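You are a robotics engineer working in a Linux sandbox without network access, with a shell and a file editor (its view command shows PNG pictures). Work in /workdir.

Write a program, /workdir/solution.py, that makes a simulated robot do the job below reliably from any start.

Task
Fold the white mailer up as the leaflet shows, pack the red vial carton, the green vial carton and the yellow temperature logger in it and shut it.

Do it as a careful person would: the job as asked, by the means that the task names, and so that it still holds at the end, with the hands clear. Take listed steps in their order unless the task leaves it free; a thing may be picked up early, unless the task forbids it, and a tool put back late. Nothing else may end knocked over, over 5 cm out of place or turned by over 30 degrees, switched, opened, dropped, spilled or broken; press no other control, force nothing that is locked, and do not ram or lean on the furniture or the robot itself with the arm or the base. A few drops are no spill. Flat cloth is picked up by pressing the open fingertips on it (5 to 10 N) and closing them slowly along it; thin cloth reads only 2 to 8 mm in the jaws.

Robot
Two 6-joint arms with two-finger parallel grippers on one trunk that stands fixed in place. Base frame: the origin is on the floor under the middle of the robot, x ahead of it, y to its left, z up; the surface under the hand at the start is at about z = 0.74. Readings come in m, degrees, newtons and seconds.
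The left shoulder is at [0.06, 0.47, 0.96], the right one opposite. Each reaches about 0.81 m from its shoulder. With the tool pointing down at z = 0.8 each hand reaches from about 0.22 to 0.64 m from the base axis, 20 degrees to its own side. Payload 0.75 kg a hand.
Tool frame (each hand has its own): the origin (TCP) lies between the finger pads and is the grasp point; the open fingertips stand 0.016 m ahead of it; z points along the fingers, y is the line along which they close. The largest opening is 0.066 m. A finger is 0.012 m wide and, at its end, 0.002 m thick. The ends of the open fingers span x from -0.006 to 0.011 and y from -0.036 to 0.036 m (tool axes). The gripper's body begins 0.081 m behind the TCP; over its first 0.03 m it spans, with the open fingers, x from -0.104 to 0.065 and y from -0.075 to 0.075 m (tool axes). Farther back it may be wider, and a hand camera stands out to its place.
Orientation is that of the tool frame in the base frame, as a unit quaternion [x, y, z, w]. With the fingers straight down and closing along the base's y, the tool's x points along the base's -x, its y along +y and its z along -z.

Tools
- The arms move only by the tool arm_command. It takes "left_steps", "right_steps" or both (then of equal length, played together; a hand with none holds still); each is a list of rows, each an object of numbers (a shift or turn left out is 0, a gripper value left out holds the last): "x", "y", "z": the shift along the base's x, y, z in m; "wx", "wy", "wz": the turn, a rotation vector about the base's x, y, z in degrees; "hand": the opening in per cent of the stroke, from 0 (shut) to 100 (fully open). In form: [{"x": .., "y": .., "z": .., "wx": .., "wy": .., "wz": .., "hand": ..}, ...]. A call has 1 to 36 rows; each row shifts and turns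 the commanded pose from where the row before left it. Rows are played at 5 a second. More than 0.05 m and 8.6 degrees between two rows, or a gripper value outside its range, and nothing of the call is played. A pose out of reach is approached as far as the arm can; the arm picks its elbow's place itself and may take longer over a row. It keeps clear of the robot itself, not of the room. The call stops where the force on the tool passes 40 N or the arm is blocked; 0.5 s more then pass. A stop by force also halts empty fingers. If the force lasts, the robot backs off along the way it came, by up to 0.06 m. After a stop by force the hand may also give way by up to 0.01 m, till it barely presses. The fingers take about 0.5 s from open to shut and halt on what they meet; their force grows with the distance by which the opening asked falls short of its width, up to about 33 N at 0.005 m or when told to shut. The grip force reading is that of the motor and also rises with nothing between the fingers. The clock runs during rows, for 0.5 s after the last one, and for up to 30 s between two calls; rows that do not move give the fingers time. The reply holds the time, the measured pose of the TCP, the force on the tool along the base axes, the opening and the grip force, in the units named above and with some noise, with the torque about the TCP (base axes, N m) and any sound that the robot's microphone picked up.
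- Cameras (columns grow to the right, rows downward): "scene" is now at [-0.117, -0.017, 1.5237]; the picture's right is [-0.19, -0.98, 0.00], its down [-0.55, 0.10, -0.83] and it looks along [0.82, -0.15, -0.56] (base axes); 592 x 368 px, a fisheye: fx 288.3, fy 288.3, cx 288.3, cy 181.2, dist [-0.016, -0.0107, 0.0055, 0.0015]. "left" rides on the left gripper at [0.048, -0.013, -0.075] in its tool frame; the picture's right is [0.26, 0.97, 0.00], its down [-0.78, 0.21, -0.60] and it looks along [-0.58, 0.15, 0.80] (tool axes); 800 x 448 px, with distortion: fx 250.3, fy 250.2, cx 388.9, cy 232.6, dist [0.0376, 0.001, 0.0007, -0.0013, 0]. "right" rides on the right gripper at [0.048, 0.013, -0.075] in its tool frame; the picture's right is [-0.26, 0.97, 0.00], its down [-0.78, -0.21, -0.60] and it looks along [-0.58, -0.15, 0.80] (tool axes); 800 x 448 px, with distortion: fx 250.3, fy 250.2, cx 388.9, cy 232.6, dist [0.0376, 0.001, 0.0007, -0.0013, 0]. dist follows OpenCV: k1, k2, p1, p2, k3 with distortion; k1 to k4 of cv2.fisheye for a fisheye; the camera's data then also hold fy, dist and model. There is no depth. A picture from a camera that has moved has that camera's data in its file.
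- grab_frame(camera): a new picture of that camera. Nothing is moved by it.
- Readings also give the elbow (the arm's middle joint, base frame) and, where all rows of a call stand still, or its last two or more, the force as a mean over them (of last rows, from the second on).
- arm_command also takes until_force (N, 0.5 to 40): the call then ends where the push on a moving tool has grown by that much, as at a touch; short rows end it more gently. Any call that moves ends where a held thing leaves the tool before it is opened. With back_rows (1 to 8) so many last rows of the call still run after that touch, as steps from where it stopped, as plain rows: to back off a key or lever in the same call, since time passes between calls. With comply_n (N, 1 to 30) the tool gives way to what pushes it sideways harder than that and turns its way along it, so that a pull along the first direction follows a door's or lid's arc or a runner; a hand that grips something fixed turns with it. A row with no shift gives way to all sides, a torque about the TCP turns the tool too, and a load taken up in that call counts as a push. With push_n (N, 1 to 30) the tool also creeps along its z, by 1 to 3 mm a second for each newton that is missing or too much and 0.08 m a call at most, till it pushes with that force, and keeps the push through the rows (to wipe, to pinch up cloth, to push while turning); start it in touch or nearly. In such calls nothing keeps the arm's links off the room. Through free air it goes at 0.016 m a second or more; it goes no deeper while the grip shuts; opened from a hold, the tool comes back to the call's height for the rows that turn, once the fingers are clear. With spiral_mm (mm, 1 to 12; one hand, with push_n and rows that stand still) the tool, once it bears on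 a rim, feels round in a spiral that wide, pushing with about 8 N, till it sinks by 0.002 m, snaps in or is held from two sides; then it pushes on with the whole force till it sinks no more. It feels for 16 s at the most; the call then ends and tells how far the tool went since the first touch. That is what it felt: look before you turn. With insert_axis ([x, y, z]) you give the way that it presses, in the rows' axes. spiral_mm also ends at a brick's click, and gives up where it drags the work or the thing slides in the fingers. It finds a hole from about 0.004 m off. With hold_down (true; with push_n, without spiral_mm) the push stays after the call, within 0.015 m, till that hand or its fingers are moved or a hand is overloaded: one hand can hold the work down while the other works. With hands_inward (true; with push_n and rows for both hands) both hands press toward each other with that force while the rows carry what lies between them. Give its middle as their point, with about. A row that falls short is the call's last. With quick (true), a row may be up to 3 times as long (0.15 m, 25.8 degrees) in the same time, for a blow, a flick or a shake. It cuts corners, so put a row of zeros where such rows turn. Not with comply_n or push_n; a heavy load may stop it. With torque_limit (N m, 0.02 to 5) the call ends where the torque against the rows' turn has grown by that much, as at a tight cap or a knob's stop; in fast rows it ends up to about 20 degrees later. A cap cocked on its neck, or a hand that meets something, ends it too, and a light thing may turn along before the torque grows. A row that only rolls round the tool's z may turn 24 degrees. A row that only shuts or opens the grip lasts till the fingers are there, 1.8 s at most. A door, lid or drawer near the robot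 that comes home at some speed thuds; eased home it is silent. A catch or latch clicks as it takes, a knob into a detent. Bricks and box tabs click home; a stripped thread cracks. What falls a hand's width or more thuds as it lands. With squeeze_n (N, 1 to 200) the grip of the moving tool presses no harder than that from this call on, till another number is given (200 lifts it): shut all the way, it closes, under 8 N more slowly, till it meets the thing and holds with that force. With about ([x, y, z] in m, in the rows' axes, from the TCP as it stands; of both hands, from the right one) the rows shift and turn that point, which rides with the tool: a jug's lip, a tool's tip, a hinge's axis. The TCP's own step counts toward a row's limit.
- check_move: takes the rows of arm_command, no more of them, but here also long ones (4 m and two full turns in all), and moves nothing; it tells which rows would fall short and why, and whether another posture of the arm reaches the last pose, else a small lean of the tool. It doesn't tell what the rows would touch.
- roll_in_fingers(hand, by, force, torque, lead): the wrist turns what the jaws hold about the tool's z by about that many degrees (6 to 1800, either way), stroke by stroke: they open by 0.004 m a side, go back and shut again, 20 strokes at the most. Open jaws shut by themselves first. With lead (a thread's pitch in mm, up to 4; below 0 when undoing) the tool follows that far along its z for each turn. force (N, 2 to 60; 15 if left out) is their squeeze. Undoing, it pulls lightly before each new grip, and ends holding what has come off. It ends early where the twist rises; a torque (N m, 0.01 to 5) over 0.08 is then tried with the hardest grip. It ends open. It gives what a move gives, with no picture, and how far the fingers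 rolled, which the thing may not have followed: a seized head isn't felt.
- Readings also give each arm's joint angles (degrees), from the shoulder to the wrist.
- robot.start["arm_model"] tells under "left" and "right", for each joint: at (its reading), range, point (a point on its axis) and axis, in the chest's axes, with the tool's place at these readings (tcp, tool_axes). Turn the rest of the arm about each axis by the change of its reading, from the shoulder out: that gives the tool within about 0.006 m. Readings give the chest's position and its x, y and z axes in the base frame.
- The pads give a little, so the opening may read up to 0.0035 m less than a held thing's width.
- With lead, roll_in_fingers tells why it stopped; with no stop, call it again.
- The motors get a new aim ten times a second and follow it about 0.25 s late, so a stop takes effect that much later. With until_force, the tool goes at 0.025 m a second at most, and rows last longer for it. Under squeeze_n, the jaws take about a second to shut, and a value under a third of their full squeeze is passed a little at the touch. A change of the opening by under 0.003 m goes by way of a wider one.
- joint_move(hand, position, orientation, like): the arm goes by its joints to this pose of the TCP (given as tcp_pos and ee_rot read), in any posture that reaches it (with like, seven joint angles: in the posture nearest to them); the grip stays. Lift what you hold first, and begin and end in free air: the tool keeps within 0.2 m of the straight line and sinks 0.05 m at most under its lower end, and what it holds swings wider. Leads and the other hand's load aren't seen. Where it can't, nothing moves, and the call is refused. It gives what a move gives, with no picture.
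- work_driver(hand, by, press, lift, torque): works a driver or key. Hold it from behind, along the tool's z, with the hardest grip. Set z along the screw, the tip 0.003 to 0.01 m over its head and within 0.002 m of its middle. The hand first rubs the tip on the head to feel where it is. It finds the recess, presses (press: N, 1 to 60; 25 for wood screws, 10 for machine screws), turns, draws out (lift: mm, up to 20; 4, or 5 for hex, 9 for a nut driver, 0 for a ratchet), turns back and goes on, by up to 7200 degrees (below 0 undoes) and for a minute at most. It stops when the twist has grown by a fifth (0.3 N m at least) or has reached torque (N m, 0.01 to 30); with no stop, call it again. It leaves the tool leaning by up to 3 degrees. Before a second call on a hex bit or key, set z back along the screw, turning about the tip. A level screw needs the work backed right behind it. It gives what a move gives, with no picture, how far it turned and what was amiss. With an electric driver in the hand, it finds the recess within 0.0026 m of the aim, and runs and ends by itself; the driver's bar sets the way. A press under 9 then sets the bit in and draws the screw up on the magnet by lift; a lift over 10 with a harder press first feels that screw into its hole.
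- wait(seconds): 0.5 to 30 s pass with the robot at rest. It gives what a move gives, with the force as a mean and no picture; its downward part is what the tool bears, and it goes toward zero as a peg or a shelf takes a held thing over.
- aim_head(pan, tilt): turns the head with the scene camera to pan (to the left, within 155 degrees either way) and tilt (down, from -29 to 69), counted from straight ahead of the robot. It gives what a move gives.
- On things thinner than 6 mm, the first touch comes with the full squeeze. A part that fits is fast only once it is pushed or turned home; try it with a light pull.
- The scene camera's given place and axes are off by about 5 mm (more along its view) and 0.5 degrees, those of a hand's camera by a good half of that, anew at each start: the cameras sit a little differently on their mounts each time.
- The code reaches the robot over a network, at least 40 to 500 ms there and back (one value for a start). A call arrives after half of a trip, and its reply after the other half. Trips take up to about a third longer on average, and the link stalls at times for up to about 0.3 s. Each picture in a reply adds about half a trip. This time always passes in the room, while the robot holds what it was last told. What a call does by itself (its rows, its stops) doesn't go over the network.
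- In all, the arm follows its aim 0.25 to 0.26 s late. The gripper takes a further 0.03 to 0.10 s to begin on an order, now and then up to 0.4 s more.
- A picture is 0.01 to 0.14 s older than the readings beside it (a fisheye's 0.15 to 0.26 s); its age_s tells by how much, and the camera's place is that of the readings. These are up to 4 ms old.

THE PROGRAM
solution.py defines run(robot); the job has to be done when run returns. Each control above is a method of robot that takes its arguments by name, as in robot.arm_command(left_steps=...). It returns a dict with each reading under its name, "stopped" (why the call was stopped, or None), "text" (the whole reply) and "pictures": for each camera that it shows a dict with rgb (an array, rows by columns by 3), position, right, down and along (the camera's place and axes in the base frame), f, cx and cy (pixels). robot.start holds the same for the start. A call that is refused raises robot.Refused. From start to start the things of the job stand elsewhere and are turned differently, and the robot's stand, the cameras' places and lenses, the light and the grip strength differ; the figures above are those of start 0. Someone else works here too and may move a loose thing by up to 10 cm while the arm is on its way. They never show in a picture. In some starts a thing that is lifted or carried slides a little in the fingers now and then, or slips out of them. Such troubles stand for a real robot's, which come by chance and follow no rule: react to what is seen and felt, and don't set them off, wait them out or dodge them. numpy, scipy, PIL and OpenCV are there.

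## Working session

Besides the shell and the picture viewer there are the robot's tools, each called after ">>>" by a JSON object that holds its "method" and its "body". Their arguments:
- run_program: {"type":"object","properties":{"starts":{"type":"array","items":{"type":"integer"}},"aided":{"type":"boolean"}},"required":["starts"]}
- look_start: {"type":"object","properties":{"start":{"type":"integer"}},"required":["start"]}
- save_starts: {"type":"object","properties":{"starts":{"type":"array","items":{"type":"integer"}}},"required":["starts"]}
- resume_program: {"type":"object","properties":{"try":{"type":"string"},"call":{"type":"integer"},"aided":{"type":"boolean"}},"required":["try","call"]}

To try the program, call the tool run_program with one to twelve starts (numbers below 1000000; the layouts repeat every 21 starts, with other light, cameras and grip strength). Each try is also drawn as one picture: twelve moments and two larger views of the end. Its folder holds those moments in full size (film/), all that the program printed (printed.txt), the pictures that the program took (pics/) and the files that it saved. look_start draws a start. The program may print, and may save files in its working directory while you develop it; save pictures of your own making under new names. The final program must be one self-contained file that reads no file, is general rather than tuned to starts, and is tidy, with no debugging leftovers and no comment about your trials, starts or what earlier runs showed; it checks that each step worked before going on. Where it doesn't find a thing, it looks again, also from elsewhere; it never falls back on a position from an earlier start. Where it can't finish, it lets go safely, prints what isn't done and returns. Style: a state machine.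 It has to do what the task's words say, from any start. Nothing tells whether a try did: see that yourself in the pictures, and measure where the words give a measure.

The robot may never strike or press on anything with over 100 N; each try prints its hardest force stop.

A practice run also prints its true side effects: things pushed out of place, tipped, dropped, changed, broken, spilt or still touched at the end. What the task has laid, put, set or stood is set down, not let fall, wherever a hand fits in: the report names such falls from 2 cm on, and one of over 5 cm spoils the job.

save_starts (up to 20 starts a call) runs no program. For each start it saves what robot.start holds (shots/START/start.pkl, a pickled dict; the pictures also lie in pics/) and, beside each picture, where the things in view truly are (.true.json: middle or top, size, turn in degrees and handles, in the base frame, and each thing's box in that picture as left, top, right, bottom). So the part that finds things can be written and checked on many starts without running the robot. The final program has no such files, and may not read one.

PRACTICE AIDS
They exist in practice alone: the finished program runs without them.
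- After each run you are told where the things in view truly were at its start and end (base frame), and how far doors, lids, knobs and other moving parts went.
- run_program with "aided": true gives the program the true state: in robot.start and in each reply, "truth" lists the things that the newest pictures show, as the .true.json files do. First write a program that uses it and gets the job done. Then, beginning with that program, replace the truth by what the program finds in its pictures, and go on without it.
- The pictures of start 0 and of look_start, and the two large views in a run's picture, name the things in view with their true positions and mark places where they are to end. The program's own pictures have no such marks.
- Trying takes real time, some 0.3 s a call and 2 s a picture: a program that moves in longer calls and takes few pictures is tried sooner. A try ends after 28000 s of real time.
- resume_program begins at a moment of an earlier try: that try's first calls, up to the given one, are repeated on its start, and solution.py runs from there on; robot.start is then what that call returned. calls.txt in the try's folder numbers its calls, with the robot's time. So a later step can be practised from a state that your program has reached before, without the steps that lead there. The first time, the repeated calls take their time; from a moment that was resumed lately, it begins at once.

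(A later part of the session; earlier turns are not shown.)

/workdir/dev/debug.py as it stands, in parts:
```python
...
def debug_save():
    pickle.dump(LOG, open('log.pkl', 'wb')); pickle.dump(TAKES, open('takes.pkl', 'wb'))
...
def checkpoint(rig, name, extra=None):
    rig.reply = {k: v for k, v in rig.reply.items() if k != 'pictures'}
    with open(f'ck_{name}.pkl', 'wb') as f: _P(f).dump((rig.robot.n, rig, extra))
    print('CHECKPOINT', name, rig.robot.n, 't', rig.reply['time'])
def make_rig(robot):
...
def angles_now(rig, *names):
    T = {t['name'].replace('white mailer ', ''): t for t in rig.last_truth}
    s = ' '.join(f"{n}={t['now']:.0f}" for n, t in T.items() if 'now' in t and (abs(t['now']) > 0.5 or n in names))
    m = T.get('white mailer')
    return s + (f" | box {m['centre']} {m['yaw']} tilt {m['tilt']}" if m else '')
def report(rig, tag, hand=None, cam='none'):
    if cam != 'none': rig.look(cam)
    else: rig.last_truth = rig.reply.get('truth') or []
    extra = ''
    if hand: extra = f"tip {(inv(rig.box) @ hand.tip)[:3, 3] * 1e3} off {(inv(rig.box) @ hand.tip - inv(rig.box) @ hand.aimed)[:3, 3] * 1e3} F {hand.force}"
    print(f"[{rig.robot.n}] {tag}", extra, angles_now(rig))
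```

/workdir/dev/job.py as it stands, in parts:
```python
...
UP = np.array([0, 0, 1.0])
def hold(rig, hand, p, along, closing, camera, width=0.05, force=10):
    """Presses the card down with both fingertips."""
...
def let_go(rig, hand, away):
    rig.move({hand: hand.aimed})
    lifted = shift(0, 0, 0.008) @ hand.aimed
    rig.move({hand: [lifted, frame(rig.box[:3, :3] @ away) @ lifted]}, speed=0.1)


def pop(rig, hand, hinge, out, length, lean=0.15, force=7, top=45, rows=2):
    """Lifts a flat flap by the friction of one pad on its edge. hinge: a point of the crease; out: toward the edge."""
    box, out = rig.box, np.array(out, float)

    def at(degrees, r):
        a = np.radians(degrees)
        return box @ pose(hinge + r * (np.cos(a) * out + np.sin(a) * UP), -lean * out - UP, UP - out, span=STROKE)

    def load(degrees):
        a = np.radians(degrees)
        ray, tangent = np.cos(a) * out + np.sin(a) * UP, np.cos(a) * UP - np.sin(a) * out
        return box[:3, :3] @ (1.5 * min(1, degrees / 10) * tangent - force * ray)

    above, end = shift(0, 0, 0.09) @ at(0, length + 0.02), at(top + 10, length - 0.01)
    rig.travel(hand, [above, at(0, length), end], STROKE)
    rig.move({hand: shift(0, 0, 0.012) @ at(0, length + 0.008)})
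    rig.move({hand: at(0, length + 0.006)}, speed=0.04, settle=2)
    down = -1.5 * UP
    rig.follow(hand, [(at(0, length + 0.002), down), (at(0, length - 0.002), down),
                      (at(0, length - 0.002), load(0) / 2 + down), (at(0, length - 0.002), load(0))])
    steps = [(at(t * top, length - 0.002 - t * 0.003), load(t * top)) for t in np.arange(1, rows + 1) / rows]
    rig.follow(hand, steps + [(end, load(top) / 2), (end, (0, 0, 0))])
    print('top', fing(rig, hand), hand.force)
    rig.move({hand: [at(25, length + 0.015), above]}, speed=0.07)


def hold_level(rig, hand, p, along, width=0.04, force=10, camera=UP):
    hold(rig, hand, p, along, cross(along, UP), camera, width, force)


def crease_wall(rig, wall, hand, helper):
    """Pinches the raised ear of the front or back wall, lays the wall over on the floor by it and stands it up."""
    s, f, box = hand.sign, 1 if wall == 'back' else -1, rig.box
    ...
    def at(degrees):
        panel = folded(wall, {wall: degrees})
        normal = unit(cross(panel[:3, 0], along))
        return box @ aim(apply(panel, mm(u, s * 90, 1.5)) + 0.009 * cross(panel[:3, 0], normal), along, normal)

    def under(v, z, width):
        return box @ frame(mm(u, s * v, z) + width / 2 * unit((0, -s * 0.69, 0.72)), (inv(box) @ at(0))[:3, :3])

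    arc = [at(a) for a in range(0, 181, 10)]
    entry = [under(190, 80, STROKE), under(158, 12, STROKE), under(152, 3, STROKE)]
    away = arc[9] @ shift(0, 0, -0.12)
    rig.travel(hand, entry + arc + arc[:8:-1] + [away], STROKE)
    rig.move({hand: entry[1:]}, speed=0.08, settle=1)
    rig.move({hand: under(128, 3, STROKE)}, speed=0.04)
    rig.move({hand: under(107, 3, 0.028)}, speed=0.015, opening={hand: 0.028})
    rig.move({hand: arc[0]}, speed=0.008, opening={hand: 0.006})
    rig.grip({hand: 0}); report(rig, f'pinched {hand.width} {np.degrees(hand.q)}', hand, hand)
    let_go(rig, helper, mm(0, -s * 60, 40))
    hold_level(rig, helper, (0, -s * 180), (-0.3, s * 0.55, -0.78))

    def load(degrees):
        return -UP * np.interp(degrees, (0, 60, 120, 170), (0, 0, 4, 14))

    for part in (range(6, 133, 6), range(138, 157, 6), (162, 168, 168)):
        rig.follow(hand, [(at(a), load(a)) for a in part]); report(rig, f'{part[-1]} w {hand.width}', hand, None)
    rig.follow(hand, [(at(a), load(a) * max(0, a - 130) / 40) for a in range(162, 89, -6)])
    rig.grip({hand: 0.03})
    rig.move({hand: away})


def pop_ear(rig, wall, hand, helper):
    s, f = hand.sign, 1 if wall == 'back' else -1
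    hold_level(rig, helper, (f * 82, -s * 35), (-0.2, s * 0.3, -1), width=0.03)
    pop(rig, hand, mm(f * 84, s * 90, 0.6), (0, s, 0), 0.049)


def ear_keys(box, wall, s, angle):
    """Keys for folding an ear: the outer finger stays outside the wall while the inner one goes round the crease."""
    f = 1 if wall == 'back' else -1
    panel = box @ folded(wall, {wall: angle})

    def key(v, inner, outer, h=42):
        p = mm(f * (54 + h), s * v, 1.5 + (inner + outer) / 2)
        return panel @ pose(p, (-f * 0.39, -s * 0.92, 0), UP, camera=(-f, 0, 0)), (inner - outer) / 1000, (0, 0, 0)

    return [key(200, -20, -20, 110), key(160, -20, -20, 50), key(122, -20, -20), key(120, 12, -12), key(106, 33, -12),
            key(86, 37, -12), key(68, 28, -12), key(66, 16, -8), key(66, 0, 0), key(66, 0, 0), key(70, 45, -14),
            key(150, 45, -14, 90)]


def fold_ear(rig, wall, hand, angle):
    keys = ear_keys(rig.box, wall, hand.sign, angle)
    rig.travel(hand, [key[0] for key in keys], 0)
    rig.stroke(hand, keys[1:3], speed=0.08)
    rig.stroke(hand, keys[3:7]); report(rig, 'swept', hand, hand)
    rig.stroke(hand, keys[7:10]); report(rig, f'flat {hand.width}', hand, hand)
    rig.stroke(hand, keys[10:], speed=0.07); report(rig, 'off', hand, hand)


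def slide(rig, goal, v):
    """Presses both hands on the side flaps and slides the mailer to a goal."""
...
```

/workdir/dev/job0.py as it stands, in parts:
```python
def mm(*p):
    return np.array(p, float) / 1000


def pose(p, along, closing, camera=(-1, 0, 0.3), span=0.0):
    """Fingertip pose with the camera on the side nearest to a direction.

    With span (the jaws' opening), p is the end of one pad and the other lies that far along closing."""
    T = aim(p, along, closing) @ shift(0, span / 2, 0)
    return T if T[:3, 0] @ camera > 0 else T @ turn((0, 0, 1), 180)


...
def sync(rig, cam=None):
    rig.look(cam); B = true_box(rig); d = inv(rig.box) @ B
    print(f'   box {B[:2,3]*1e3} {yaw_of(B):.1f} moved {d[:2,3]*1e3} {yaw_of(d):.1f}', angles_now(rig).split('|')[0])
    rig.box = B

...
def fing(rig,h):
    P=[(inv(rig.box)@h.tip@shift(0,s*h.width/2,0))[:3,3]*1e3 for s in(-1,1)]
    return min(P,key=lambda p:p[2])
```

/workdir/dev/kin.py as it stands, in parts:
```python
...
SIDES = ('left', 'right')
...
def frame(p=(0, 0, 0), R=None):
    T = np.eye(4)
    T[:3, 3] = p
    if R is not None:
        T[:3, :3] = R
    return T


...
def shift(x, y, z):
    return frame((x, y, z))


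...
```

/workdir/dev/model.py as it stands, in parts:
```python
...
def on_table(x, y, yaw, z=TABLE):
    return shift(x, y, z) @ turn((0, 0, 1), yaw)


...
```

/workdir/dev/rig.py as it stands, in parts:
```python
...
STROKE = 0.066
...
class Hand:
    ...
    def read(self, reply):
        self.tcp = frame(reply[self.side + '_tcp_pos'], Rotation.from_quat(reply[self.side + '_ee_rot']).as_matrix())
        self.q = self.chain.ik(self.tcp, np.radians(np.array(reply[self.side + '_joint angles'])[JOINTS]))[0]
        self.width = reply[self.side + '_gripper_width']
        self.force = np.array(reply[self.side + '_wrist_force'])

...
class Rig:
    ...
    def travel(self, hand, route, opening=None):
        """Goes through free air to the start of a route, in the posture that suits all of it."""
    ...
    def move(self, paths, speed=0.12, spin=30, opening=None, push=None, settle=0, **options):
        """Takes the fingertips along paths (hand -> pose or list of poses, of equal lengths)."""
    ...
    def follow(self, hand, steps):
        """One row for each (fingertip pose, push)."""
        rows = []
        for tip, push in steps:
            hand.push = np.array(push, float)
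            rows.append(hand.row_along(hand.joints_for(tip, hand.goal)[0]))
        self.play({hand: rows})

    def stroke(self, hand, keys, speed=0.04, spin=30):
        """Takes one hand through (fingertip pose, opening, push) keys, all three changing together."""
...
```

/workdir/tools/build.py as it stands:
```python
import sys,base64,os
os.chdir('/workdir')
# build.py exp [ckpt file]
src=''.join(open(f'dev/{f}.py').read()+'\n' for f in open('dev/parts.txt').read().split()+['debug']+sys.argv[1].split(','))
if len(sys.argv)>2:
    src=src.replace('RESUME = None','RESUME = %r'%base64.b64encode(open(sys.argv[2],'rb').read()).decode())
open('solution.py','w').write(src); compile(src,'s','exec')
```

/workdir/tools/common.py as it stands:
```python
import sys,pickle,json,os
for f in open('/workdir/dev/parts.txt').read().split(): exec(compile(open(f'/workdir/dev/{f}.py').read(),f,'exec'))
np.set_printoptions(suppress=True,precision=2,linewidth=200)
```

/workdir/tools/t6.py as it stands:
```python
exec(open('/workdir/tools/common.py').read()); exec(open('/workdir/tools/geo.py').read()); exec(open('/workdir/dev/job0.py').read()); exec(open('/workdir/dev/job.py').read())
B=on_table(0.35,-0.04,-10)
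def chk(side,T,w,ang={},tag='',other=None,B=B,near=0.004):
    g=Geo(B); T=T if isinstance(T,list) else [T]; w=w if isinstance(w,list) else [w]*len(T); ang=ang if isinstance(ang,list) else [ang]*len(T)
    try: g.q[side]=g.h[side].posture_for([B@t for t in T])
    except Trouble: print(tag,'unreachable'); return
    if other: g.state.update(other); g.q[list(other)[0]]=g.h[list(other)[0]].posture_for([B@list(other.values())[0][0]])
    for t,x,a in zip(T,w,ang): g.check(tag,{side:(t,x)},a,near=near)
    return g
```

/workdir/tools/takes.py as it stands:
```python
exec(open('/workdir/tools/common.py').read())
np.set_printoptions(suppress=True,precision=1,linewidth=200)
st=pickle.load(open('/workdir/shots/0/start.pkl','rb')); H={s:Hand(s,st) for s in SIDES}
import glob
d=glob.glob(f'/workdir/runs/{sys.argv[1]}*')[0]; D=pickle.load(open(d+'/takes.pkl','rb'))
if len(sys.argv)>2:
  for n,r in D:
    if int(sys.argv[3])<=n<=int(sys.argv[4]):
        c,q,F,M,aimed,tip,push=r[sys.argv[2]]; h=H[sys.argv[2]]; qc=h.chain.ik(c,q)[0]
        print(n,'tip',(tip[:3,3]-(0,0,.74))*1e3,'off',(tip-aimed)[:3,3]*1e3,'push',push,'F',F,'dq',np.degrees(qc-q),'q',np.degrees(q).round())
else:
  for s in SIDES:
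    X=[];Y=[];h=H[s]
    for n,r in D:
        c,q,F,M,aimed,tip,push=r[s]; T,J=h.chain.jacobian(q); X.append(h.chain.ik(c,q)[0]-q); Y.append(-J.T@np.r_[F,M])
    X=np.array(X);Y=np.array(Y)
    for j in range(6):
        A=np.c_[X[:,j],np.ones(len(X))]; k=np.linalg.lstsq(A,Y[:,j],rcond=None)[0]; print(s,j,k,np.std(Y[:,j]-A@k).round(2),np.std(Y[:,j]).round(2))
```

```bash
cd /workdir && python3 tools/takes.py 034 left 82 96; sed -n 88,97p runs/034_start0/calls.txt | cut -c1-200; ls runs/034_start0/film; python3 -c "
import cv2
a=cv2.imread('runs/034_start0/film.png'); cv2.imwrite('v/a.png',a[600:])"
```

```text
82 tip [518.1 317.9 307.8] off [ 53.9 116.2 -51.4] push [0. 0. 0.] F [-5.   0.4 -3.7] dq [  -0.2   -0.9   -0.8   46.6    7.7 -147.5] q [15.  1. 96.  7. 51. 37.]
83 tip [288.7 107.9  95.3] off [-229.4 -210.  -212.5] push [0. 0. 0.] F [ 1.3 -1.7  4.1] dq [-39.  -20.6  -9.5  -0.   -0.1  -0. ] q [ 54.  21. 104.   7.  51.  37.]
84 tip [284.6  94.5  16.4] off [-0.8 -0.  -1.1] push [0. 0. 0.] F [-4.8  8.2  3.6] dq [ 0.1 -0.2 -0.6  0.3 -0.4 -0.4] q [ 56.  31. 105.   9.  40.  36.]
85 tip [283.6  92.5   5.1] off [-1.4 -0.  -0.4] push [0. 0. 0.] F [-5.6  8.5  5.8] dq [ 0.  -0.  -0.7  0.4 -0.5 -0.5] q [ 56.  33. 104.   9.  39.  36.]
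86 tip [283.9  92.3   5.1] off [-1.1 -0.2 -0.4] push [0. 0. 0.] F [-9.7 11.5  9.2] dq [-0.3 -0.1 -0.6  0.1 -0.6 -0.7] q [ 56.  33. 104.   9.  39.  36.]
87 tip [287.5  90.6   6. ] off [ 2.5 -1.9  0.5] push [0. 0. 0.] F [-1.  -0.6 -4.6] dq [-0.1 -1.9 -0.4 -0.3 -0.3  0.2] q [ 56.  33. 104.   9.  39.  35.]
88 tip [282.2  83.2   5.3] off [-1.1 -1.6 -0.2] push [-1.4 -6.8  0. ] F [-3.6 20.9 10.6] dq [ 1.2 -0.5 -1.1  1.5 -0.9  0.3] q [ 56.  34. 103.  10.  40.  37.]
89 tip [280.3  75.2  25.9] off [  2.   14.6 -11.5] push [0. 0. 0.] F [-5.  20.7  4. ] dq [ 1.  -1.1 -1.2  1.  -0.8 -0.4] q [58. 33. 98.  6. 47. 42.]
90 tip [287.6 108.5  92.2] off [-0.2  2.2 -3.3] push [0. 0. 0.] F [-0.3 -0.8 -6.6] dq [-0.  -2.2 -0.7 -0.3  0.1  0.2] q [ 54.  21. 104.   7.  52.  37.]
92 tip [272.3 149.2  92. ] off [-15.6  42.9  -3.5] push [0. 0. 0.] F [ 9.  -5.5 -6.7] dq [ 20.    3.  -27.2 -66.5   6.2  76.3] q [ 34.  16. 131.  73.  45. -39.]
93 tip [270.2 110.5  26.5] off [ 1.3  0.7 -0.3] push [0. 0. 0.] F [-6.5  9.8  9.8] dq [ 0.4 -0.1 -0.4  0.9 -0.3 -0.7] q [ 40.  30. 127.  92.  41. -57.]
94 tip [271.4 109.6  26.4] off [ 2.5 -0.3 -0.5] push [0. 0. 0.] F [4.2 4.4 8.5] dq [ 0.5 -0.1  0.2  0.6 -0.1 -0.7] q [ 40.  30. 127.  93.  41. -57.]
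95 tip [273.1 106.8  26.6] off [ 9.  20.4 -0.2] push [0. 0. 0.] F [-0.6  0.   0.1] dq [ 3.5  0.9 -2.6  1.7 -1.  -0.3] q [ 41.  30. 126.  93.  40. -54.]
88 124.3 s arm_command
89 125.8 s arm_command
90 128.0 s arm_command
91 128.1 s grab_frame
92 130.7 s joint_move
93 132.3 s arm_command
94 133.3 s arm_command
95 134.5 s arm_command
00_58s.png
01_65s.png
02_71s.png
03_83s.png
04_90s.png
05_97s.png
06_104s.png
07_104s.png
08_111s.png
09_124s.png
10_132s.png
11_135s.png
```

View /workdir/v/a.png

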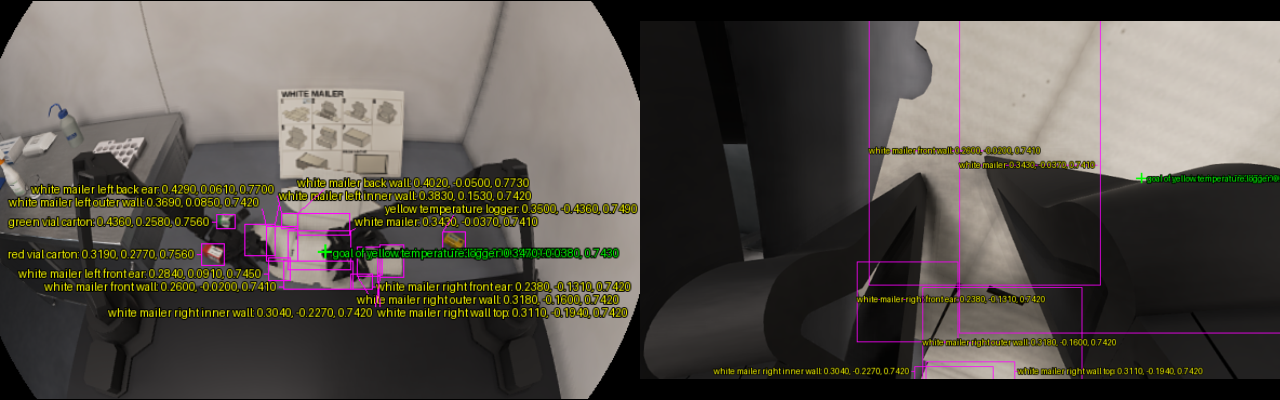

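```bash
cd /workdir && python3 - <<'E'
s=open('/workdir/dev/job.py').read()
i=s.index("    rig.move({hand: shift(0, 0, 0.012) @ at(0, length + 0.008)})"); j=s.index("def hold_level")
s=s[:i]+'''    down = -1.5 * UP
    for _ in range(2):
        rig.move({hand: shift(0, 0, 0.012) @ at(0, length + 0.008)})
        rig.move({hand: at(0, length + 0.006)}, speed=0.04, settle=2)
        rig.follow(hand, [(at(0, length + 0.002), down), (at(0, length - 0.002), down),
                          (at(0, length - 0.002), load(0) / 2 + down), (at(0, length - 0.002), load(0))])
        steps = [(at(t * top, length - 0.002 - t * 0.003), load(t * top)) for t in np.arange(1, rows + 1) / rows]
        rig.follow(hand, steps + [(end, load(top) / 2), (end, (0, 0, 0))])
        report(rig, f'top {fing(rig, hand)}', hand, hand)
        rig.move({hand: at(25, length + 0.015)}, speed=0.07)
        report(rig, 'popped', None, hand)
    rig.move({hand: above})


'''+s[j:]
s=s.replace('''    def under(v, z, width):
        return box @ frame(mm(u, s * v, z)''','''    def under(v, z, width, u=f * 88):
        return box @ frame(mm(u, s * v, z)''')
s=s.replace("under(158, 12, STROKE), under(152, 3, STROKE)]","under(158, 12, STROKE), under(150, 5, STROKE)]")
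s=s.replace('''    rig.move({hand: under(128, 3, STROKE)}, speed=0.04)
    rig.move({hand: under(107, 3, 0.028)}, speed=0.015, opening={hand: 0.028})''','''    rig.move({hand: [under(130, 5, STROKE), under(120, 12, STROKE)]}, speed=0.04)
    rig.move({hand: under(104, 4, 0.028, u)}, speed=0.02, opening={hand: 0.028})''')
open('/workdir/dev/job.py','w').write(s)
s=open('/workdir/dev/debug.py').read()
s=s.replace('''for n, t in T.items() if 'now' in t and (abs(t['now']) > 0.5 or n in names))''','''for n, t in T.items() if 'now' in t and (abs(t['now']) > 2.5 or n in names)).replace('left ', 'L').replace('right ', 'R').replace(' wall', '').replace('lid wing', 'wing')''')
s=s.replace('''f" | box {m['centre']} {m['yaw']} tilt {m['tilt']}"''','''f" | box {m['centre'][0]*1e3:.0f} {m['centre'][1]*1e3:.0f} {m['centre'][2]*1e3-741:.0f} {m['yaw']+90:.0f} t{m['tilt']}"''')
open('/workdir/dev/debug.py','w').write(s)
E
python3 tools/build.py job0,job,e4 runs/033_start0/ck_back.pkl
```

```text
(no output)
```

>>> {"method": "resume_program", "body": {"try": "033_start0", "call": 74, "aided": true}}

```text
start 0: the program crashed; ended at 165 s after 48 calls; force stops 1, the hardest at 40 N; side effects: mailer left front ear is still touched; mailer right inner is still touched; picture: runs/035_start0/film.png
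truly, at the start (base frame, m): white mailer middle [0.323, -0.028, 0.741], turned -106.0 degrees; red vial carton middle [0.319, 0.277, 0.756], turned -115.0 degrees; white mailer inside top [0.327, -0.029, 0.743], turned -106.0 degrees; green vial carton middle [0.436, 0.258, 0.756], turned -93.0 degrees; yellow temperature logger middle [0.35, -0.436, 0.749], turned -130.0 degrees; white mailer left wall top middle [0.367, 0.126, 0.741], turned to 0.0 degrees (shut 90.0, open 0.0); white mailer left outer wall middle [0.358, 0.092, 0.741], turned to -0.0 degrees (shut 90.0, open 0.0); white mailer left front ear middle [0.274, 0.105, 0.741], turned to -0.0 degrees (shut 90.0, open 0.0); white mailer left inner wall middle [0.377, 0.159, 0.741], turned to 0.0 degrees (shut 90.0, open 0.0); white mailer right back ear middle [0.372, -0.16, 0.741], turned to 0.0 degrees (shut 90.0, open 0.0); white mailer right outer wall middle [0.288, -0.148, 0.741], turned to -0.0 degrees (shut 90.0, open 0.0); white mailer right wall top middle [0.278, -0.181, 0.741], turned to 0.0 degrees (shut 90.0, open 0.0); white mailer left back ear middle [0.435, 0.058, 0.741], turned to 0.0 degrees (shut 90.0, open 0.0); white mailer right inner wall middle [0.269, -0.214, 0.741], turned to 0.0 degrees (shut 90.0, open 0.0); white mailer back wall middle [0.405, -0.051, 0.741], turned to -0.0 degrees (shut 90.0, open 0.0); white mailer front wall middle [0.241, -0.004, 0.741], turned to 0.0 degrees (shut 90.0, open 0.0)
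truly, at the end (base frame, m): white mailer middle [0.349, -0.037, 0.743], turned -103.0 degrees; red vial carton middle [0.319, 0.277, 0.756], turned -115.0 degrees; white mailer inside top [0.353, -0.038, 0.744], turned -103.0 degrees; green vial carton middle [0.436, 0.258, 0.756], turned -93.0 degrees; yellow temperature logger middle [0.35, -0.436, 0.749], turned -130.0 degrees; white mailer right inner wall middle [0.306, -0.227, 0.741], turned to 1.0 degrees (shut 90.0, open 0.0); white mailer left front ear middle [0.337, 0.076, 0.771], turned to -42.9 degrees (shut 90.0, open 0.0); white mailer right wall top middle [0.314, -0.193, 0.742], turned to 0.9 degrees (shut 90.0, open 0.0); white mailer left outer wall middle [0.377, 0.084, 0.742], turned to 1.2 degrees (shut 90.0, open 0.0); white mailer right outer wall middle [0.321, -0.159, 0.743], turned to -2.5 degrees (shut 90.0, open 0.0); white mailer left back ear middle [0.437, 0.059, 0.77], turned to -9.9 degrees (shut 90.0, open 0.0); white mailer right front ear middle [0.292, -0.138, 0.768], turned to -26.0 degrees (shut 90.0, open 0.0); white mailer right back ear middle [0.387, -0.162, 0.772], turned to -11.1 degrees (shut 90.0, open 0.0); white mailer left inner wall middle [0.392, 0.152, 0.742], turned to -0.0 degrees (shut 90.0, open 0.0); white mailer front wall middle [0.322, -0.031, 0.759], turned to 148.5 degrees (shut 90.0, open 0.0); white mailer left lid wing middle [0.447, 0.049, 0.855], turned to 0.1 degrees (shut 90.0, open 0.0)
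truly, parts that move: white mailer left wall top turns from 90 (shut) to 0 (open) degrees: 0 at the start, 0 to 0 on the way, -0 at the end; white mailer left outer wall turns from 90 (shut) to 0 (open) degrees: -0 at the start, -0 to 3.5 on the way, 1.2 at the end; white mailer left front ear turns from 90 (shut) to 0 (open) degrees: -0 at the start, -42.9 to 52 on the way, -42.9 at the end; white mailer left inner wall turns from 90 (shut) to 0 (open) degrees: 0 at the start, 0 to 0 on the way, -0 at the end; white mailer right back ear turns from 90 (shut) to 0 (open) degrees: 0 at the start, -11.2 to 0 on the way, -11.1 at the end; white mailer right outer wall turns from 90 (shut) to 0 (open) degrees: -0 at the start, -10.8 to 0.1 on the way, -2.5 at the end; white mailer right wall top turns from 90 (shut) to 0 (open) degrees: 0 at the start, -0.2 to 3 on the way, 0.9 at the end; white mailer left back ear turns from 90 (shut) to 0 (open) degrees: 0 at the start, -9.9 to 0 on the way, -9.9 at the end
[89] top [-84.8 128.2  23.3] tip [-84.2  95.5  26.8] off [ -0.2  15.7 -10.6] F [-5.3 21.7  6.4] Lfront ear=28 back=79 Lback ear=-10 Rback ear=-11 | box 345 -37 1 -12 t0
[91] popped  Lfront ear=9 back=79 Lback ear=-10 Rback ear=-11 | box 345 -37 1 -12 t0
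[98] top [-86.3 113.5  28.4] tip [-86.2  80.9  33. ] off [-2.2  1.2 -4.5] F [-6.   9.7  0.8] Lfront ear=52 back=79 Lback ear=-10 Rback ear=-11 | box 345 -37 1 -12 t0
[100] popped  Lfront ear=23 back=79 Lback ear=-10 Rback ear=-11 | box 345 -37 1 -12 t0
   box [344.6 -36.6] -11.8 moved [ 0.9 -1.7] 0.2 Lfront ear=23 back=79 Rback ear=-11 
[110] pinched 0.0019 [ 44.9  34.5 122.7  98.3  39.7 -58.7] tip [-103.    95.4   10.2] off [ 0.  -1.1  2.5] F [0.  1.6 9.9] Lfront ear=42 back=79 Rback ear=-11 Lback ear=-10 | box 345 -37 1 -12 t0
[119] 132 w 0.0024 tip [-18.5  97.8  48.1] off [6.3 0.2 6.9] F [-2.3 -0.3 15.9] Rinner=5 Lfront ear=-34 Rwall top=3 Router=-10 Louter=3 Rback ear=-11 Lback ear=-10 front=123 | box 351 -39 5 -13 t3
[121] 156 w 0.0027 tip [-8.6 96.  37.3] off [ 3.  -0.7 10.4] F [-8.2  3.7 28.2] Rinner=5 Lfront ear=-41 Rwall top=3 Louter=4 Router=-11 Rfront ear=-8 Lback ear=-10 Rback ear=-11 front=144 | box 348 -38 5 -13 t3
<122> stopped in row 3 (left hand): the force on the tool passed its limit at 40 N (the readings are from after the stop); the commanded pose is now the measured one
Traceback (most recent call last):
  File "solution.py", line 1007, in run
    crease_wall(rig,'front',L,R)
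    ~~~~~~~~~~~^^^^^^^^^^^^^^^^^
  File "solution.py", line 951, in crease_wall
    rig.follow(hand, [(at(a), load(a)) for a in part]); report(rig, f'{part[-1]} w {hand.width}', hand, None)
    ~~~~~~~~~~^^^^^^^^^^^^^^^^^^^^^^^^^^^^^^^^^^^^^^^^
  File "solution.py", line 592, in follow
    self.play({hand: rows})
    ~~~~~~~~~^^^^^^^^^^^^^^
  File "solution.py", line 551, in play
    raise Trouble(f'the arm was stopped ({why})')
<run_path>.Trouble: the arm was stopped (stopped in row 3 (left hand): the force on the tool passed its limit at 40 N (the readings are from after the stop); the commanded pose is now the measured one)
```

```bash
cd /workdir && grep -l "163\|162" runs/0*/printed.txt; for r in runs/01[0-9]* runs/02[0-1]*; do grep -H "=1[4-7][0-9]" $r/printed.txt | cut -c1-230 | head -8; done; python3 tools/takes.py 035 left 118 123
```

```text
runs/003_start0/printed.txt
runs/004_start0/printed.txt
runs/005_start0/printed.txt
runs/008_start0/printed.txt
runs/018_start0/printed.txt
runs/032_start0/printed.txt
runs/033_start0/printed.txt
runs/018_start0/printed.txt:[83] to 145  right back ear=140 | box [0.325, -0.027, 0.741] -105.0 tilt 0
runs/018_start0/printed.txt:[87] to 165  right back ear=163 | box [0.325, -0.027, 0.741] -105.0 tilt 0
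118 tip [346.4  62.9  48.1] off [ 6.2 -1.1  6.9] push [-0.  -0.  -6.4] F [-2.3 -0.3 15.9] dq [ 0.   1.7  0.5 -0.9 -0.3  1.5] q [ 39.  34. 108.  75.  43. 103.]
120 tip [355.7  59.2  37.3] off [ 2.8 -1.3 10.4] push [ -0.   -0.  -11.2] F [-8.2  3.7 28.2] dq [-0.3  3.2  0.4 -1.5 -1.   2.4] q [ 38.  37. 105.  74.  43. 123.]
122 tip [359.2  56.7  33.7] off [ 2.1 -2.8 16. ] push [ -0.   -0.  -13.6] F [ 5.2 -1.8  2.3] dq [-0.5  4.4  0.4 -1.2 -1.4  5. ] q [ 38.  38. 103.  73.  43. 129.]grep: runs/015_start0/printed.txt: No such file or directory
```

```bash
cd /workdir
python3 - <<'E'
s=open('/workdir/dev/job.py').read()
s=s.replace("(0, -s * 180), (-0.3, s * 0.55, -0.78))","(f * -10, -s * 150), (-0.3, s * 0.55, -0.78), width=0.03)")
s=s.replace('''    for part in (range(6, 133, 6), range(138, 157, 6), (162, 168, 168)):''','''    for part in (range(6, 133, 6), (138, 144, 150, 155, 159, 159)):''')
s=s.replace("for a in range(162, 89, -6)])","for a in range(150, 89, -6)])")
s=s.replace("""        report(rig, f'top {fing(rig, hand)}', hand, hand)
""","").replace("""        report(rig, 'popped', None, hand)
""","")
open('/workdir/dev/job.py','w').write(s)
E
cat > dev/e4.py <<'E'
def run(robot):
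  try:
    rig,_=make_rig(robot); L,R=rig.left,rig.right
    pop_ear(rig,'front',L,R); sync(rig,L)
    crease_wall(rig,'front',L,R)
    let_go(rig,R,mm(0,-40,90)); sync(rig,L); sync(rig)
    checkpoint(rig,'front')
    slide(rig,on_table(0.39,-0.04,0),140); sync(rig)
    hold(rig,R,(-8,-18),(0,0,-1),(0,1,0),(1,0,0),0.055,13); sync(rig)
    checkpoint(rig,'slid')
    fold_ear(rig,'front',L,78); sync(rig,L)
    fold_ear(rig,'back',L,78); sync(rig,L)
    checkpoint(rig,'lears')
  finally: debug_save()
E
python3 tools/build.py job0,job,e4 runs/033_start0/ck_back.pkl
```

```text
(no output)
```

>>> {"method": "resume_program", "body": {"try": "033_start0", "call": 74, "aided": true}}

```text
start 0: the program ran to its end; ended at 224 s after 87 calls; force stops 0; side effects: mailer is still touched; picture: runs/036_start0/film.png
truly, at the start (base frame, m): white mailer middle [0.323, -0.028, 0.741], turned -106.0 degrees; red vial carton middle [0.319, 0.277, 0.756], turned -115.0 degrees; white mailer inside top [0.327, -0.029, 0.743], turned -106.0 degrees; green vial carton middle [0.436, 0.258, 0.756], turned -93.0 degrees; yellow temperature logger middle [0.35, -0.436, 0.749], turned -130.0 degrees; white mailer left wall top middle [0.367, 0.126, 0.741], turned to 0.0 degrees (shut 90.0, open 0.0); white mailer left outer wall middle [0.358, 0.092, 0.741], turned to -0.0 degrees (shut 90.0, open 0.0); white mailer left front ear middle [0.274, 0.105, 0.741], turned to -0.0 degrees (shut 90.0, open 0.0); white mailer left inner wall middle [0.377, 0.159, 0.741], turned to 0.0 degrees (shut 90.0, open 0.0); white mailer right back ear middle [0.372, -0.16, 0.741], turned to 0.0 degrees (shut 90.0, open 0.0); white mailer right outer wall middle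 [0.288, -0.148, 0.741], turned to -0.0 degrees (shut 90.0, open 0.0); white mailer right wall top middle [0.278, -0.181, 0.741], turned to 0.0 degrees (shut 90.0, open 0.0); white mailer left back ear middle [0.435, 0.058, 0.741], turned to 0.0 degrees (shut 90.0, open 0.0); white mailer right inner wall middle [0.269, -0.214, 0.741], turned to 0.0 degrees (shut 90.0, open 0.0); white mailer back wall middle [0.405, -0.051, 0.741], turned to -0.0 degrees (shut 90.0, open 0.0); white mailer front wall middle [0.241, -0.004, 0.741], turned to 0.0 degrees (shut 90.0, open 0.0)
truly, at the end (base frame, m): white mailer middle [0.39, -0.037, 0.741], turned -92.0 degrees; red vial carton middle [0.319, 0.277, 0.756], turned -115.0 degrees; white mailer inside top [0.394, -0.037, 0.743], turned -92.0 degrees; green vial carton middle [0.436, 0.258, 0.756], turned -93.0 degrees; yellow temperature logger middle [0.35, -0.436, 0.749], turned -130.0 degrees; white mailer front wall middle [0.327, -0.036, 0.771], turned to 73.4 degrees (shut 90.0, open 0.0); white mailer left lid wing middle [0.476, 0.066, 0.853], turned to 0.1 degrees (shut 90.0, open 0.0); white mailer back wall middle [0.452, -0.039, 0.772], turned to 75.6 degrees (shut 90.0, open 0.0); white mailer left back ear middle [0.431, 0.051, 0.777], turned to 90.6 degrees (shut 90.0, open 0.0); white mailer left front ear middle [0.353, 0.053, 0.777], turned to 90.6 degrees (shut 90.0, open 0.0); white mailer left wall top middle [0.394, 0.123, 0.742], turned to 0.3 degrees (shut 90.0, open 0.0); white mailer left inner wall middle [0.395, 0.157, 0.742], turned to -0.0 degrees (shut 90.0, open 0.0); white mailer right front ear middle [0.322, -0.149, 0.769], turned to -8.0 degrees (shut 90.0, open 0.0); white mailer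 right outer wall middle [0.387, -0.162, 0.741], turned to 0.0 degrees (shut 90.0, open 0.0); white mailer left outer wall middle [0.394, 0.088, 0.742], turned to 0.0 degrees (shut 90.0, open 0.0); white mailer right back ear middle [0.453, -0.152, 0.77], turned to -11.1 degrees (shut 90.0, open 0.0)
truly, parts that move: white mailer left wall top turns from 90 (shut) to 0 (open) degrees: 0 at the start, 0 to 0.3 on the way, 0.3 at the end; white mailer left outer wall turns from 90 (shut) to 0 (open) degrees: -0 at the start, -0 to 1.3 on the way, 0 at the end; white mailer left front ear turns from 90 (shut) to 0 (open) degrees: -0 at the start, -39.7 to 172 on the way, 90.6 at the end; white mailer left inner wall turns from 90 (shut) to 0 (open) degrees: 0 at the start, 0 to 0 on the way, -0 at the end; white mailer right back ear turns from 90 (shut) to 0 (open) degrees: 0 at the start, -11.2 to 0 on the way, -11.1 at the end; white mailer right outer wall turns from 90 (shut) to 0 (open) degrees: -0 at the start, -2.8 to 0.2 on the way, 0 at the end; white mailer right wall top turns from 90 (shut) to 0 (open) degrees: 0 at the start, 0 to 2.3 on the way, 0.3 at the end; white mailer left back ear turns from 90 (shut) to 0 (open) degrees: 0 at the start, -9.9 to 172 on the way, 90.6 at the end
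   box [343.4 -37.6] -11.8 moved [ 0.  -2.9] 0.1 Lfront ear=21 back=78 Rback ear=-11 
[106] pinched 0.002 [ 45.2  34.6 122.7  98.6  39.7 -58.6] tip [-103.1   94.9   10.1] off [-0.1 -1.6  2.4] F [-2.4  0.1  9.7] Lfront ear=42 back=78 Rback ear=-11 Lback ear=-10 | box 343 -38 0 -12 t0
[114] 132 w 0.0024 tip [-18.4  96.7  48.1] off [ 6.5 -0.9  6.9] F [-2.  -0.3 17. ] Lfront ear=-33 Router=-3 Rback ear=-11 Lback ear=-10 front=124 | box 349 -39 2 -13 t1
[116] 159 w 0.0025 tip [-6.3 95.  35. ] off [ 4.1 -1.7 10.3] F [-9.1  4.7 31.6] Lfront ear=-40 Router=-3 Rfront ear=-17 Rback ear=-11 Lback ear=-10 front=147 | box 347 -38 2 -13 t1
   box [344.  -35.6] -11.4 moved [0.2 2.1] 0.4 Rwing=14 Rback ear=-11 Lfront ear=-8 Rfront ear=-8 
   box [344.  -35.6] -11.4 moved [0. 0.] -0.0 Rwing=14 Rback ear=-11 Lfront ear=-8 Rfront ear=-8 
CHECKPOINT front 123 t 170.8
   box [389.8 -37.9] -2.1 moved [-0.2  2.1] -2.1 Rwing=14 Lfront ear=-8 Rback ear=-11 Rfront ear=-8 Lback ear=-10 
   box [390.6 -37. ] -1.6 moved [0.7 0.9] 0.5 front=77 back=75 Lfront ear=-8 Lback ear=-10 Rfront ear=-8 Rback ear=-11 
CHECKPOINT slid 140 t 193.9
[146] swept tip [-53.8  69.   41.9] off [ 1.1  1.  -2.3] F [-5.2  7.8  6.3] Lfront ear=126 front=81 back=75 Rfront ear=-8 Lback ear=-10 Rback ear=-11 | box 390 -37 0 -2 t0
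[148] flat 0.0041 tip [-60.3  67.   40.9] off [ 2.4  1.  -1.7] F [2.3 0.3 1.8] Lfront ear=172 front=78 back=75 Rfront ear=-8 Rback ear=-11 Lback ear=-10 | box 390 -37 0 -2 t0
[150] off tip [-56.3 150.1  89.9] off [ 1.2  0.1 -2.9] F [ 5.2 -4.3 -8.3] front=73 back=75 Lfront ear=91 Rfront ear=-8 Rback ear=-11 | box 390 -37 0 -2 t0
   box [390.4 -37.1] -1.6 moved [-0.2 -0.1] -0.0 front=73 back=75 Lfront ear=91 Rfront ear=-8 Rback ear=-11 
[156] swept tip [54.2 70.3 40.5] off [-0.7  2.3 -3.8] F [-7.8  7.5  5.8] Lback ear=120 front=73 back=77 Lfront ear=91 Rfront ear=-8 Rback ear=-11 | box 390 -37 0 -2 t0
[158] flat 0.005 tip [61.8 68.2 39.3] off [-0.9  2.2 -3.3] F [-9.3  5.9  6.1] Lback ear=172 front=73 back=79 Lfront ear=91 Rfront ear=-8 Rback ear=-11 | box 390 -37 0 -2 t0
[160] off tip [ 55.5 151.2  87.1] off [-2.   1.2 -5.7] F [10.4 -4.6 -8.3] front=73 back=76 Lback ear=91 Lfront ear=91 Rfront ear=-8 Rback ear=-11 | box 390 -37 0 -2 t0
   box [390.2 -37. ] -1.5 moved [-0.2  0.1] 0.2 front=73 back=76 Lback ear=91 Lfront ear=91 Rfront ear=-8 Rback ear=-11 
CHECKPOINT lears 161 t 224.1
```

```bash
cd /workdir
python3 - <<'E'
s=open('/workdir/dev/job.py').read()
s=s.replace("key(66, 0, 0), key(70, 45, -14),\n            key(150, 45, -14, 90)]","key(66, 0, 0), key(70, 50, -2),\n            key(110, 50, -2, 55), key(160, 50, -10, 100)]")
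s=s.replace("def pop(rig, hand, hinge, out, length, lean=0.15, force=7, top=45, rows=2):","def pop(rig, hand, hinge, out, length, lean=0.15, force=7, top=45, rows=2, camera=(-1, 0, 0), then=()):")
s=s.replace("-lean * out - UP, UP - out, span=STROKE)","-lean * out - UP, UP - out, camera, STROKE)")
s=s.replace("rig.travel(hand, [above, at(0, length), end], STROKE)\n    down = -1.5 * UP\n    for _ in range(2):","rig.travel(hand, [above, at(0, length), end] + [key[0] for key in then], STROKE)\n    down = -1.5 * UP\n    for turn_ in range(2):")
s=s.replace("""        rig.move({hand: at(25, length + 0.015)}, speed=0.07)
""","""        report(rig, 'top', hand, hand)
        if then and turn_:
            return rig.stroke(hand, then, speed=0.06)
        rig.move({hand: at(25, length + 0.015)}, speed=0.07)
""")
s+='''

def side_key(box, s, v, z, lean, width, push=(0, 0, 0)):
    """The outer fingertip at (v, z), the hand leaning outward."""
    c, n = np.cos(np.radians(lean)), np.sin(np.radians(lean))
    return (box @ pose(mm(0, s * v, z), (-0.08, -s * n, -c), (0, -s * c, n), (1, 0, 0), width / 1000), width / 1000,
            box[:3, :3] @ push)


LIFT = [(180, 35, 15, 66), (160, 55, 15, 66), (130, 78, 15, 66), (97, 86, 15, 66), (130, 100, 15, 66), (175, 130, 15, 66)]
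ROLL = [(190, 90, 42, 0), (160, 60, 42, 0), (128, 75, 42, 0), (97, 82, 42, 0), (98, 68, 42, 26), (97, 55, 40, 60),
        (97, 52, 18, 60), (97, 45, 0, 55), (96, 28, 0, 42), (96, 20, 0, 24), (95, 18, 0, 10), (95, 18, 0, 0)]


def roll_side(rig, hand):
    s = hand.sign
    lift, roll = ([side_key(rig.box, s, *key) for key in keys] for keys in (LIFT, ROLL))
    roll[-1] = (roll[-2][0], 0, (0, 0, 0))
    pop(rig, hand, mm(0, s * 163.1, 0.6), (0, s, 0), 0.061, force=8, camera=(1, 0, 0), then=lift)
    sync(rig, hand)
    checkpoint(rig, 'lifted')
    rig.travel(hand, [key[0] for key in roll], 0)
    for part in (roll[1:4], roll[4:6], roll[6:8], roll[8:10], roll[10:]):
        rig.stroke(hand, part); report(rig, f'roll {hand.width}', hand, hand)
'''
open('/workdir/dev/job.py','w').write(s)
E
cat > tools/t7.py <<'E'
exec(open('/workdir/tools/t6.py').read())
B=on_table(0.39,-0.037,0)
for side,s,o in(('right',-1,'left'),('left',1,'right')):
  A={'back':76,'front':76,**{f'{a} {b} ear':90 for a in SIDES for b in('front','back')}}
  H=pose(mm(-8,-s*36,3),(0,s*.15,-1),(0,1,0),(1,0,0))
  chk(o,H,0.015,A,'hold',B=B)
  for keys,an in((LIFT,[(15,8,40),(35,8,30),(60,10,25),(88,10,25),(60,5,25),(44,0,23)]),(ROLL,[(44,0,23),(44,0,23),(65,5,25),(88,8,28),(88,15,30),(90,22,35),(90,42,48),(90,57,60),(90,70,72),(90,82,82),(90,90,90),(90,90,90)])):
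    K=[side_key(np.eye(4),s,*k) for k in keys]
    chk(side,[k[0] for k in K],[k[1] for k in K],[dict(A,**{side+' outer':a,side+' top':b,side+' inner':c}) for a,b,c in an],'',other={o:(H,0.015)},B=B)
E
python3 tools/t7.py
```

```text
hold L q[  54   53   64    6   56 -129] [floor:f-0 -50]
 R q[  34   28  105   22   44 -162] [right inner:f+2 1]
 R q[  36   27  101   20   48 -158] [right inner:f+2 3]
 R q[  39   28   96   18   52 -152] [right inner:f+0 3] HANDS 38
 R q[  42   30   89   17   55 -148] HANDS 7
 R q[  39   25   94   18   56 -151] [right inner:f+0 -24]
 R q[  34   18  100   18   59 -155]
 unreachable
hold R q[  49   43   85    8   46 -136] [floor:f+0 -50]
 L q[  41   35   93   19   48 -152] [left inner:f-2 1]
 L q[  43   35   88   18   52 -148] [left inner:f-2 3]
 L q[  46   36   81   16   57 -143] [left inner:f-0 3] HANDS 38
 L q[  48   40   72   15   61 -139] HANDS 7
 L q[  46   34   79   16   60 -142] [left inner:f-0 -24]
 L q[  42   26   87   16   61 -146]
 unreachable
```

```bash
cd /workdir && python3 - <<'E'
s=open('/workdir/dev/job.py').read()
s=s.replace("pose(mm(0, s * v, z), (-0.08, -s * n, -c), (0, -s * c, n), (1, 0, 0), width / 1000)","pose(mm(-3, s * v, z), (toward, -s * n, -c), (0, -s * c, n), span=width / 1000)")
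s=s.replace("def side_key(box, s, v, z, lean, width, push=(0, 0, 0)):","def side_key(box, s, v, z, lean, width, toward=0.0, push=(0, 0, 0)):")
i=s.index("LIFT = "); j=s.index("def roll_side")
s=s[:i]+'''LIFT = [(180, 35, 15, 66), (160, 55, 22, 60), (130, 78, 28, 45), (99, 86, 28, 45), (130, 100, 28, 45), (175, 130, 28, 45)]
ROLL = [(190, 90, 42, 0), (160, 60, 42, 0), (128, 75, 42, 0), (97, 82, 42, 0), (98, 68, 42, 26), (97, 55, 40, 60),
        (97, 52, 20, 58, 0.15), (97, 45, 5, 52, 0.3), (96, 28, 0, 40, 0.33), (96, 20, 0, 24, 0.33), (95, 18, 0, 10, 0.33), (95, 18, 0, 0, 0.33)]


'''+s[j:]
s=s.replace("force=8, camera=(1, 0, 0), then=lift","force=8, then=lift")
open('/workdir/dev/job.py','w').write(s)
s=open('/workdir/tools/t7.py').read()
s=s.replace("mm(-8,-s*36,3),(0,s*.15,-1)","mm(-8,-s*42,3),(0,s*.22,-1)").replace("0.015","0.004").replace("(('right',-1,'left'),('left',1,'right'))","(('left',1,'right'),)")
open('/workdir/tools/t7.py','w').write(s)
E
python3 tools/t7.py
```

```text
hold R q[  47   41   90   13   41 -142] [floor:f-0 -51]
 L q[43 33 95 16 42 31] [left inner:f+2 1]
 L q[42 31 97 26 41 24]
 L q[42 29 96 33 40 19] [left inner:f+0 3]
 L q[45 32 90 30 42 25] [left inner:f-0 -7]
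 L q[42 27 95 31 43 21] [left inner:f+0 1]
 L q[ 37  19 101  31  46  18]
 L q[ 28  23 115  66  41 -24]
 L q[ 32  29 112  71  37 -27]
 L q[ 35  29 107  67  36 -19] [left inner:f-0 4]
 L q[ 39  31 102  64  36 -12]
 L q[ 40  32 101  64  35 -11] [left outer:f+0 3] [left top:f+0 2] [left inner:f-0 -25]
 L q[42 34 97 58 34 -4] [left outer:f+0 2] [left inner:f-0 -16]
 L q[51 35 89 10 36 45] [left outer:f+0 2] [left inner:f-0 -15] HANDS 27
 L q[ 57  40  81 -16  47  68] [left outer:f+0 2] [left inner:f-0 -15] HANDS 1
 L q[ 59  44  78 -20  50  71] [left outer:f+0 1] [left top:f+2 2] [left inner:f-0 -14] HANDS 0
 L q[ 58  44  81 -21  48  71] [left outer:f+0 1] [left top:f+2 3] [left inner:f-0 -16] HANDS 0
 L q[ 58  43  82 -21  47  71] [left front ear:f+0 3] [left outer:f+0 -32] [left top:f-2 1] [left inner:f-0 -30] HANDS 4
 L q[ 57  42  84 -22  46  71] [left front ear:f-1 -11] [left outer:f-0 -32] [left top:f-2 -3] [left inner:f-0 -30] HANDS 9
```

```bash
cd /workdir && python3 - <<'E'
s=open('/workdir/dev/job.py').read()
s=s.replace("(97, 52, 20, 58, 0.15), (97, 45, 5, 52, 0.3), (96, 28, 0, 40, 0.33), (96, 20, 0, 24, 0.33), (95, 18, 0, 10, 0.33)","(97, 48, 24, 60, 0.1), (97, 34, 15, 55, 0.2), (96, 21, 11, 40, 0.3), (96, 18, 6, 24, 0.33), (95, 18, 0, 10, 0.33)")
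open('/workdir/dev/job.py','w').write(s)
s=open('/workdir/tools/t7.py').read()
s=s.replace("H=pose(mm(-8,-s*42,3),(0,s*.22,-1),(0,1,0),(1,0,0))","H=pose(mm(-14,-s*42,3),(0,s*.25,-1),(1,0,0),UP)").replace("0.004","0.025").replace("(('left',1,'right'),)","(('right',-1,'left'),)").replace("((LIFT,[(15,8,40),(35,8,30),(60,10,25),(88,10,25),(60,5,25),(44,0,23)]),","(").replace("(90,90,90)])):","(90,90,90)]),):")
open('/workdir/tools/t7.py','w').write(s)
E
python3 tools/t7.py
```

```text
hold L q[ 52  49  74  12  47 135] [floor:f-0 -53] [left front ear:f+3 -1] [left back ear:f-3 2]
 R q[ 17  19 122  63  46 -33]
 R q[ 21  25 120  70  42 -36]
 R q[ 26  25 116  68  40 -29] [right inner:f+0 4]
 R q[ 30  25 113  67  39 -23]
 R q[ 31  27 112  68  38 -23] [right outer:f-0 3] [right top:f-0 2] [right inner:f+0 -25]
 R q[ 34  28 109  64  37 -17] [right outer:f-0 2] [right inner:f+0 -16]
 R q[ 42  28 105  28  30  21] [right outer:f-0 2] [right inner:f+0 1]
 R q[ 47  30 103   4  29  45] [right outer:f-0 2] [right inner:f+0 -13] HANDS 36
 R q[ 50  31 105 -14  25  63] [right outer:f-0 1] [right inner:f+0 -16] HANDS 29
 R q[ 51  33 104 -22  29  70] [right outer:f-0 1] [right inner:f+0 -19] HANDS 26
 R q[ 53  34 100 -25  37  71] [right front ear:f-0 4] [right outer:f-0 -32] [right top:f+2 1] [right inner:f+0 -30] HANDS 20
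 R q[ 52  34 101 -25  36  71] [right front ear:f+1 -11] [right outer:f-0 -32] [right top:f+2 -3] [right inner:f+0 -30] HANDS 25
```

```bash
cd /workdir && cat > dev/e4.py <<'E'
def run(robot):
  try:
    rig,_=make_rig(robot); L,R=rig.left,rig.right
    let_go(rig,R,mm(-10,-30,110))
    hold(rig,L,(-14,18),(0,0,-1),(0,1,0),(1,0,0),0.055,13)
    fold_ear(rig,'front',R,77)
    fold_ear(rig,'back',R,77); sync(rig,R)
    let_go(rig,L,mm(-10,0,90))
    hold(rig,L,(-14,39),(0,-0.25,-1),(1,0,0),UP,0.025,15); sync(rig)
    checkpoint(rig,'ears')
    roll_side(rig,R); sync(rig)
    checkpoint(rig,'rolled')
  finally: debug_save()
E
sed -i "s/; report(rig, 'swept', hand, hand)//; s/; report(rig, f'flat {hand.width}', hand, hand)//" dev/job.py
python3 tools/build.py job0,job,e4 runs/036_start0/ck_lears.pkl
```

```text
(no output)
```

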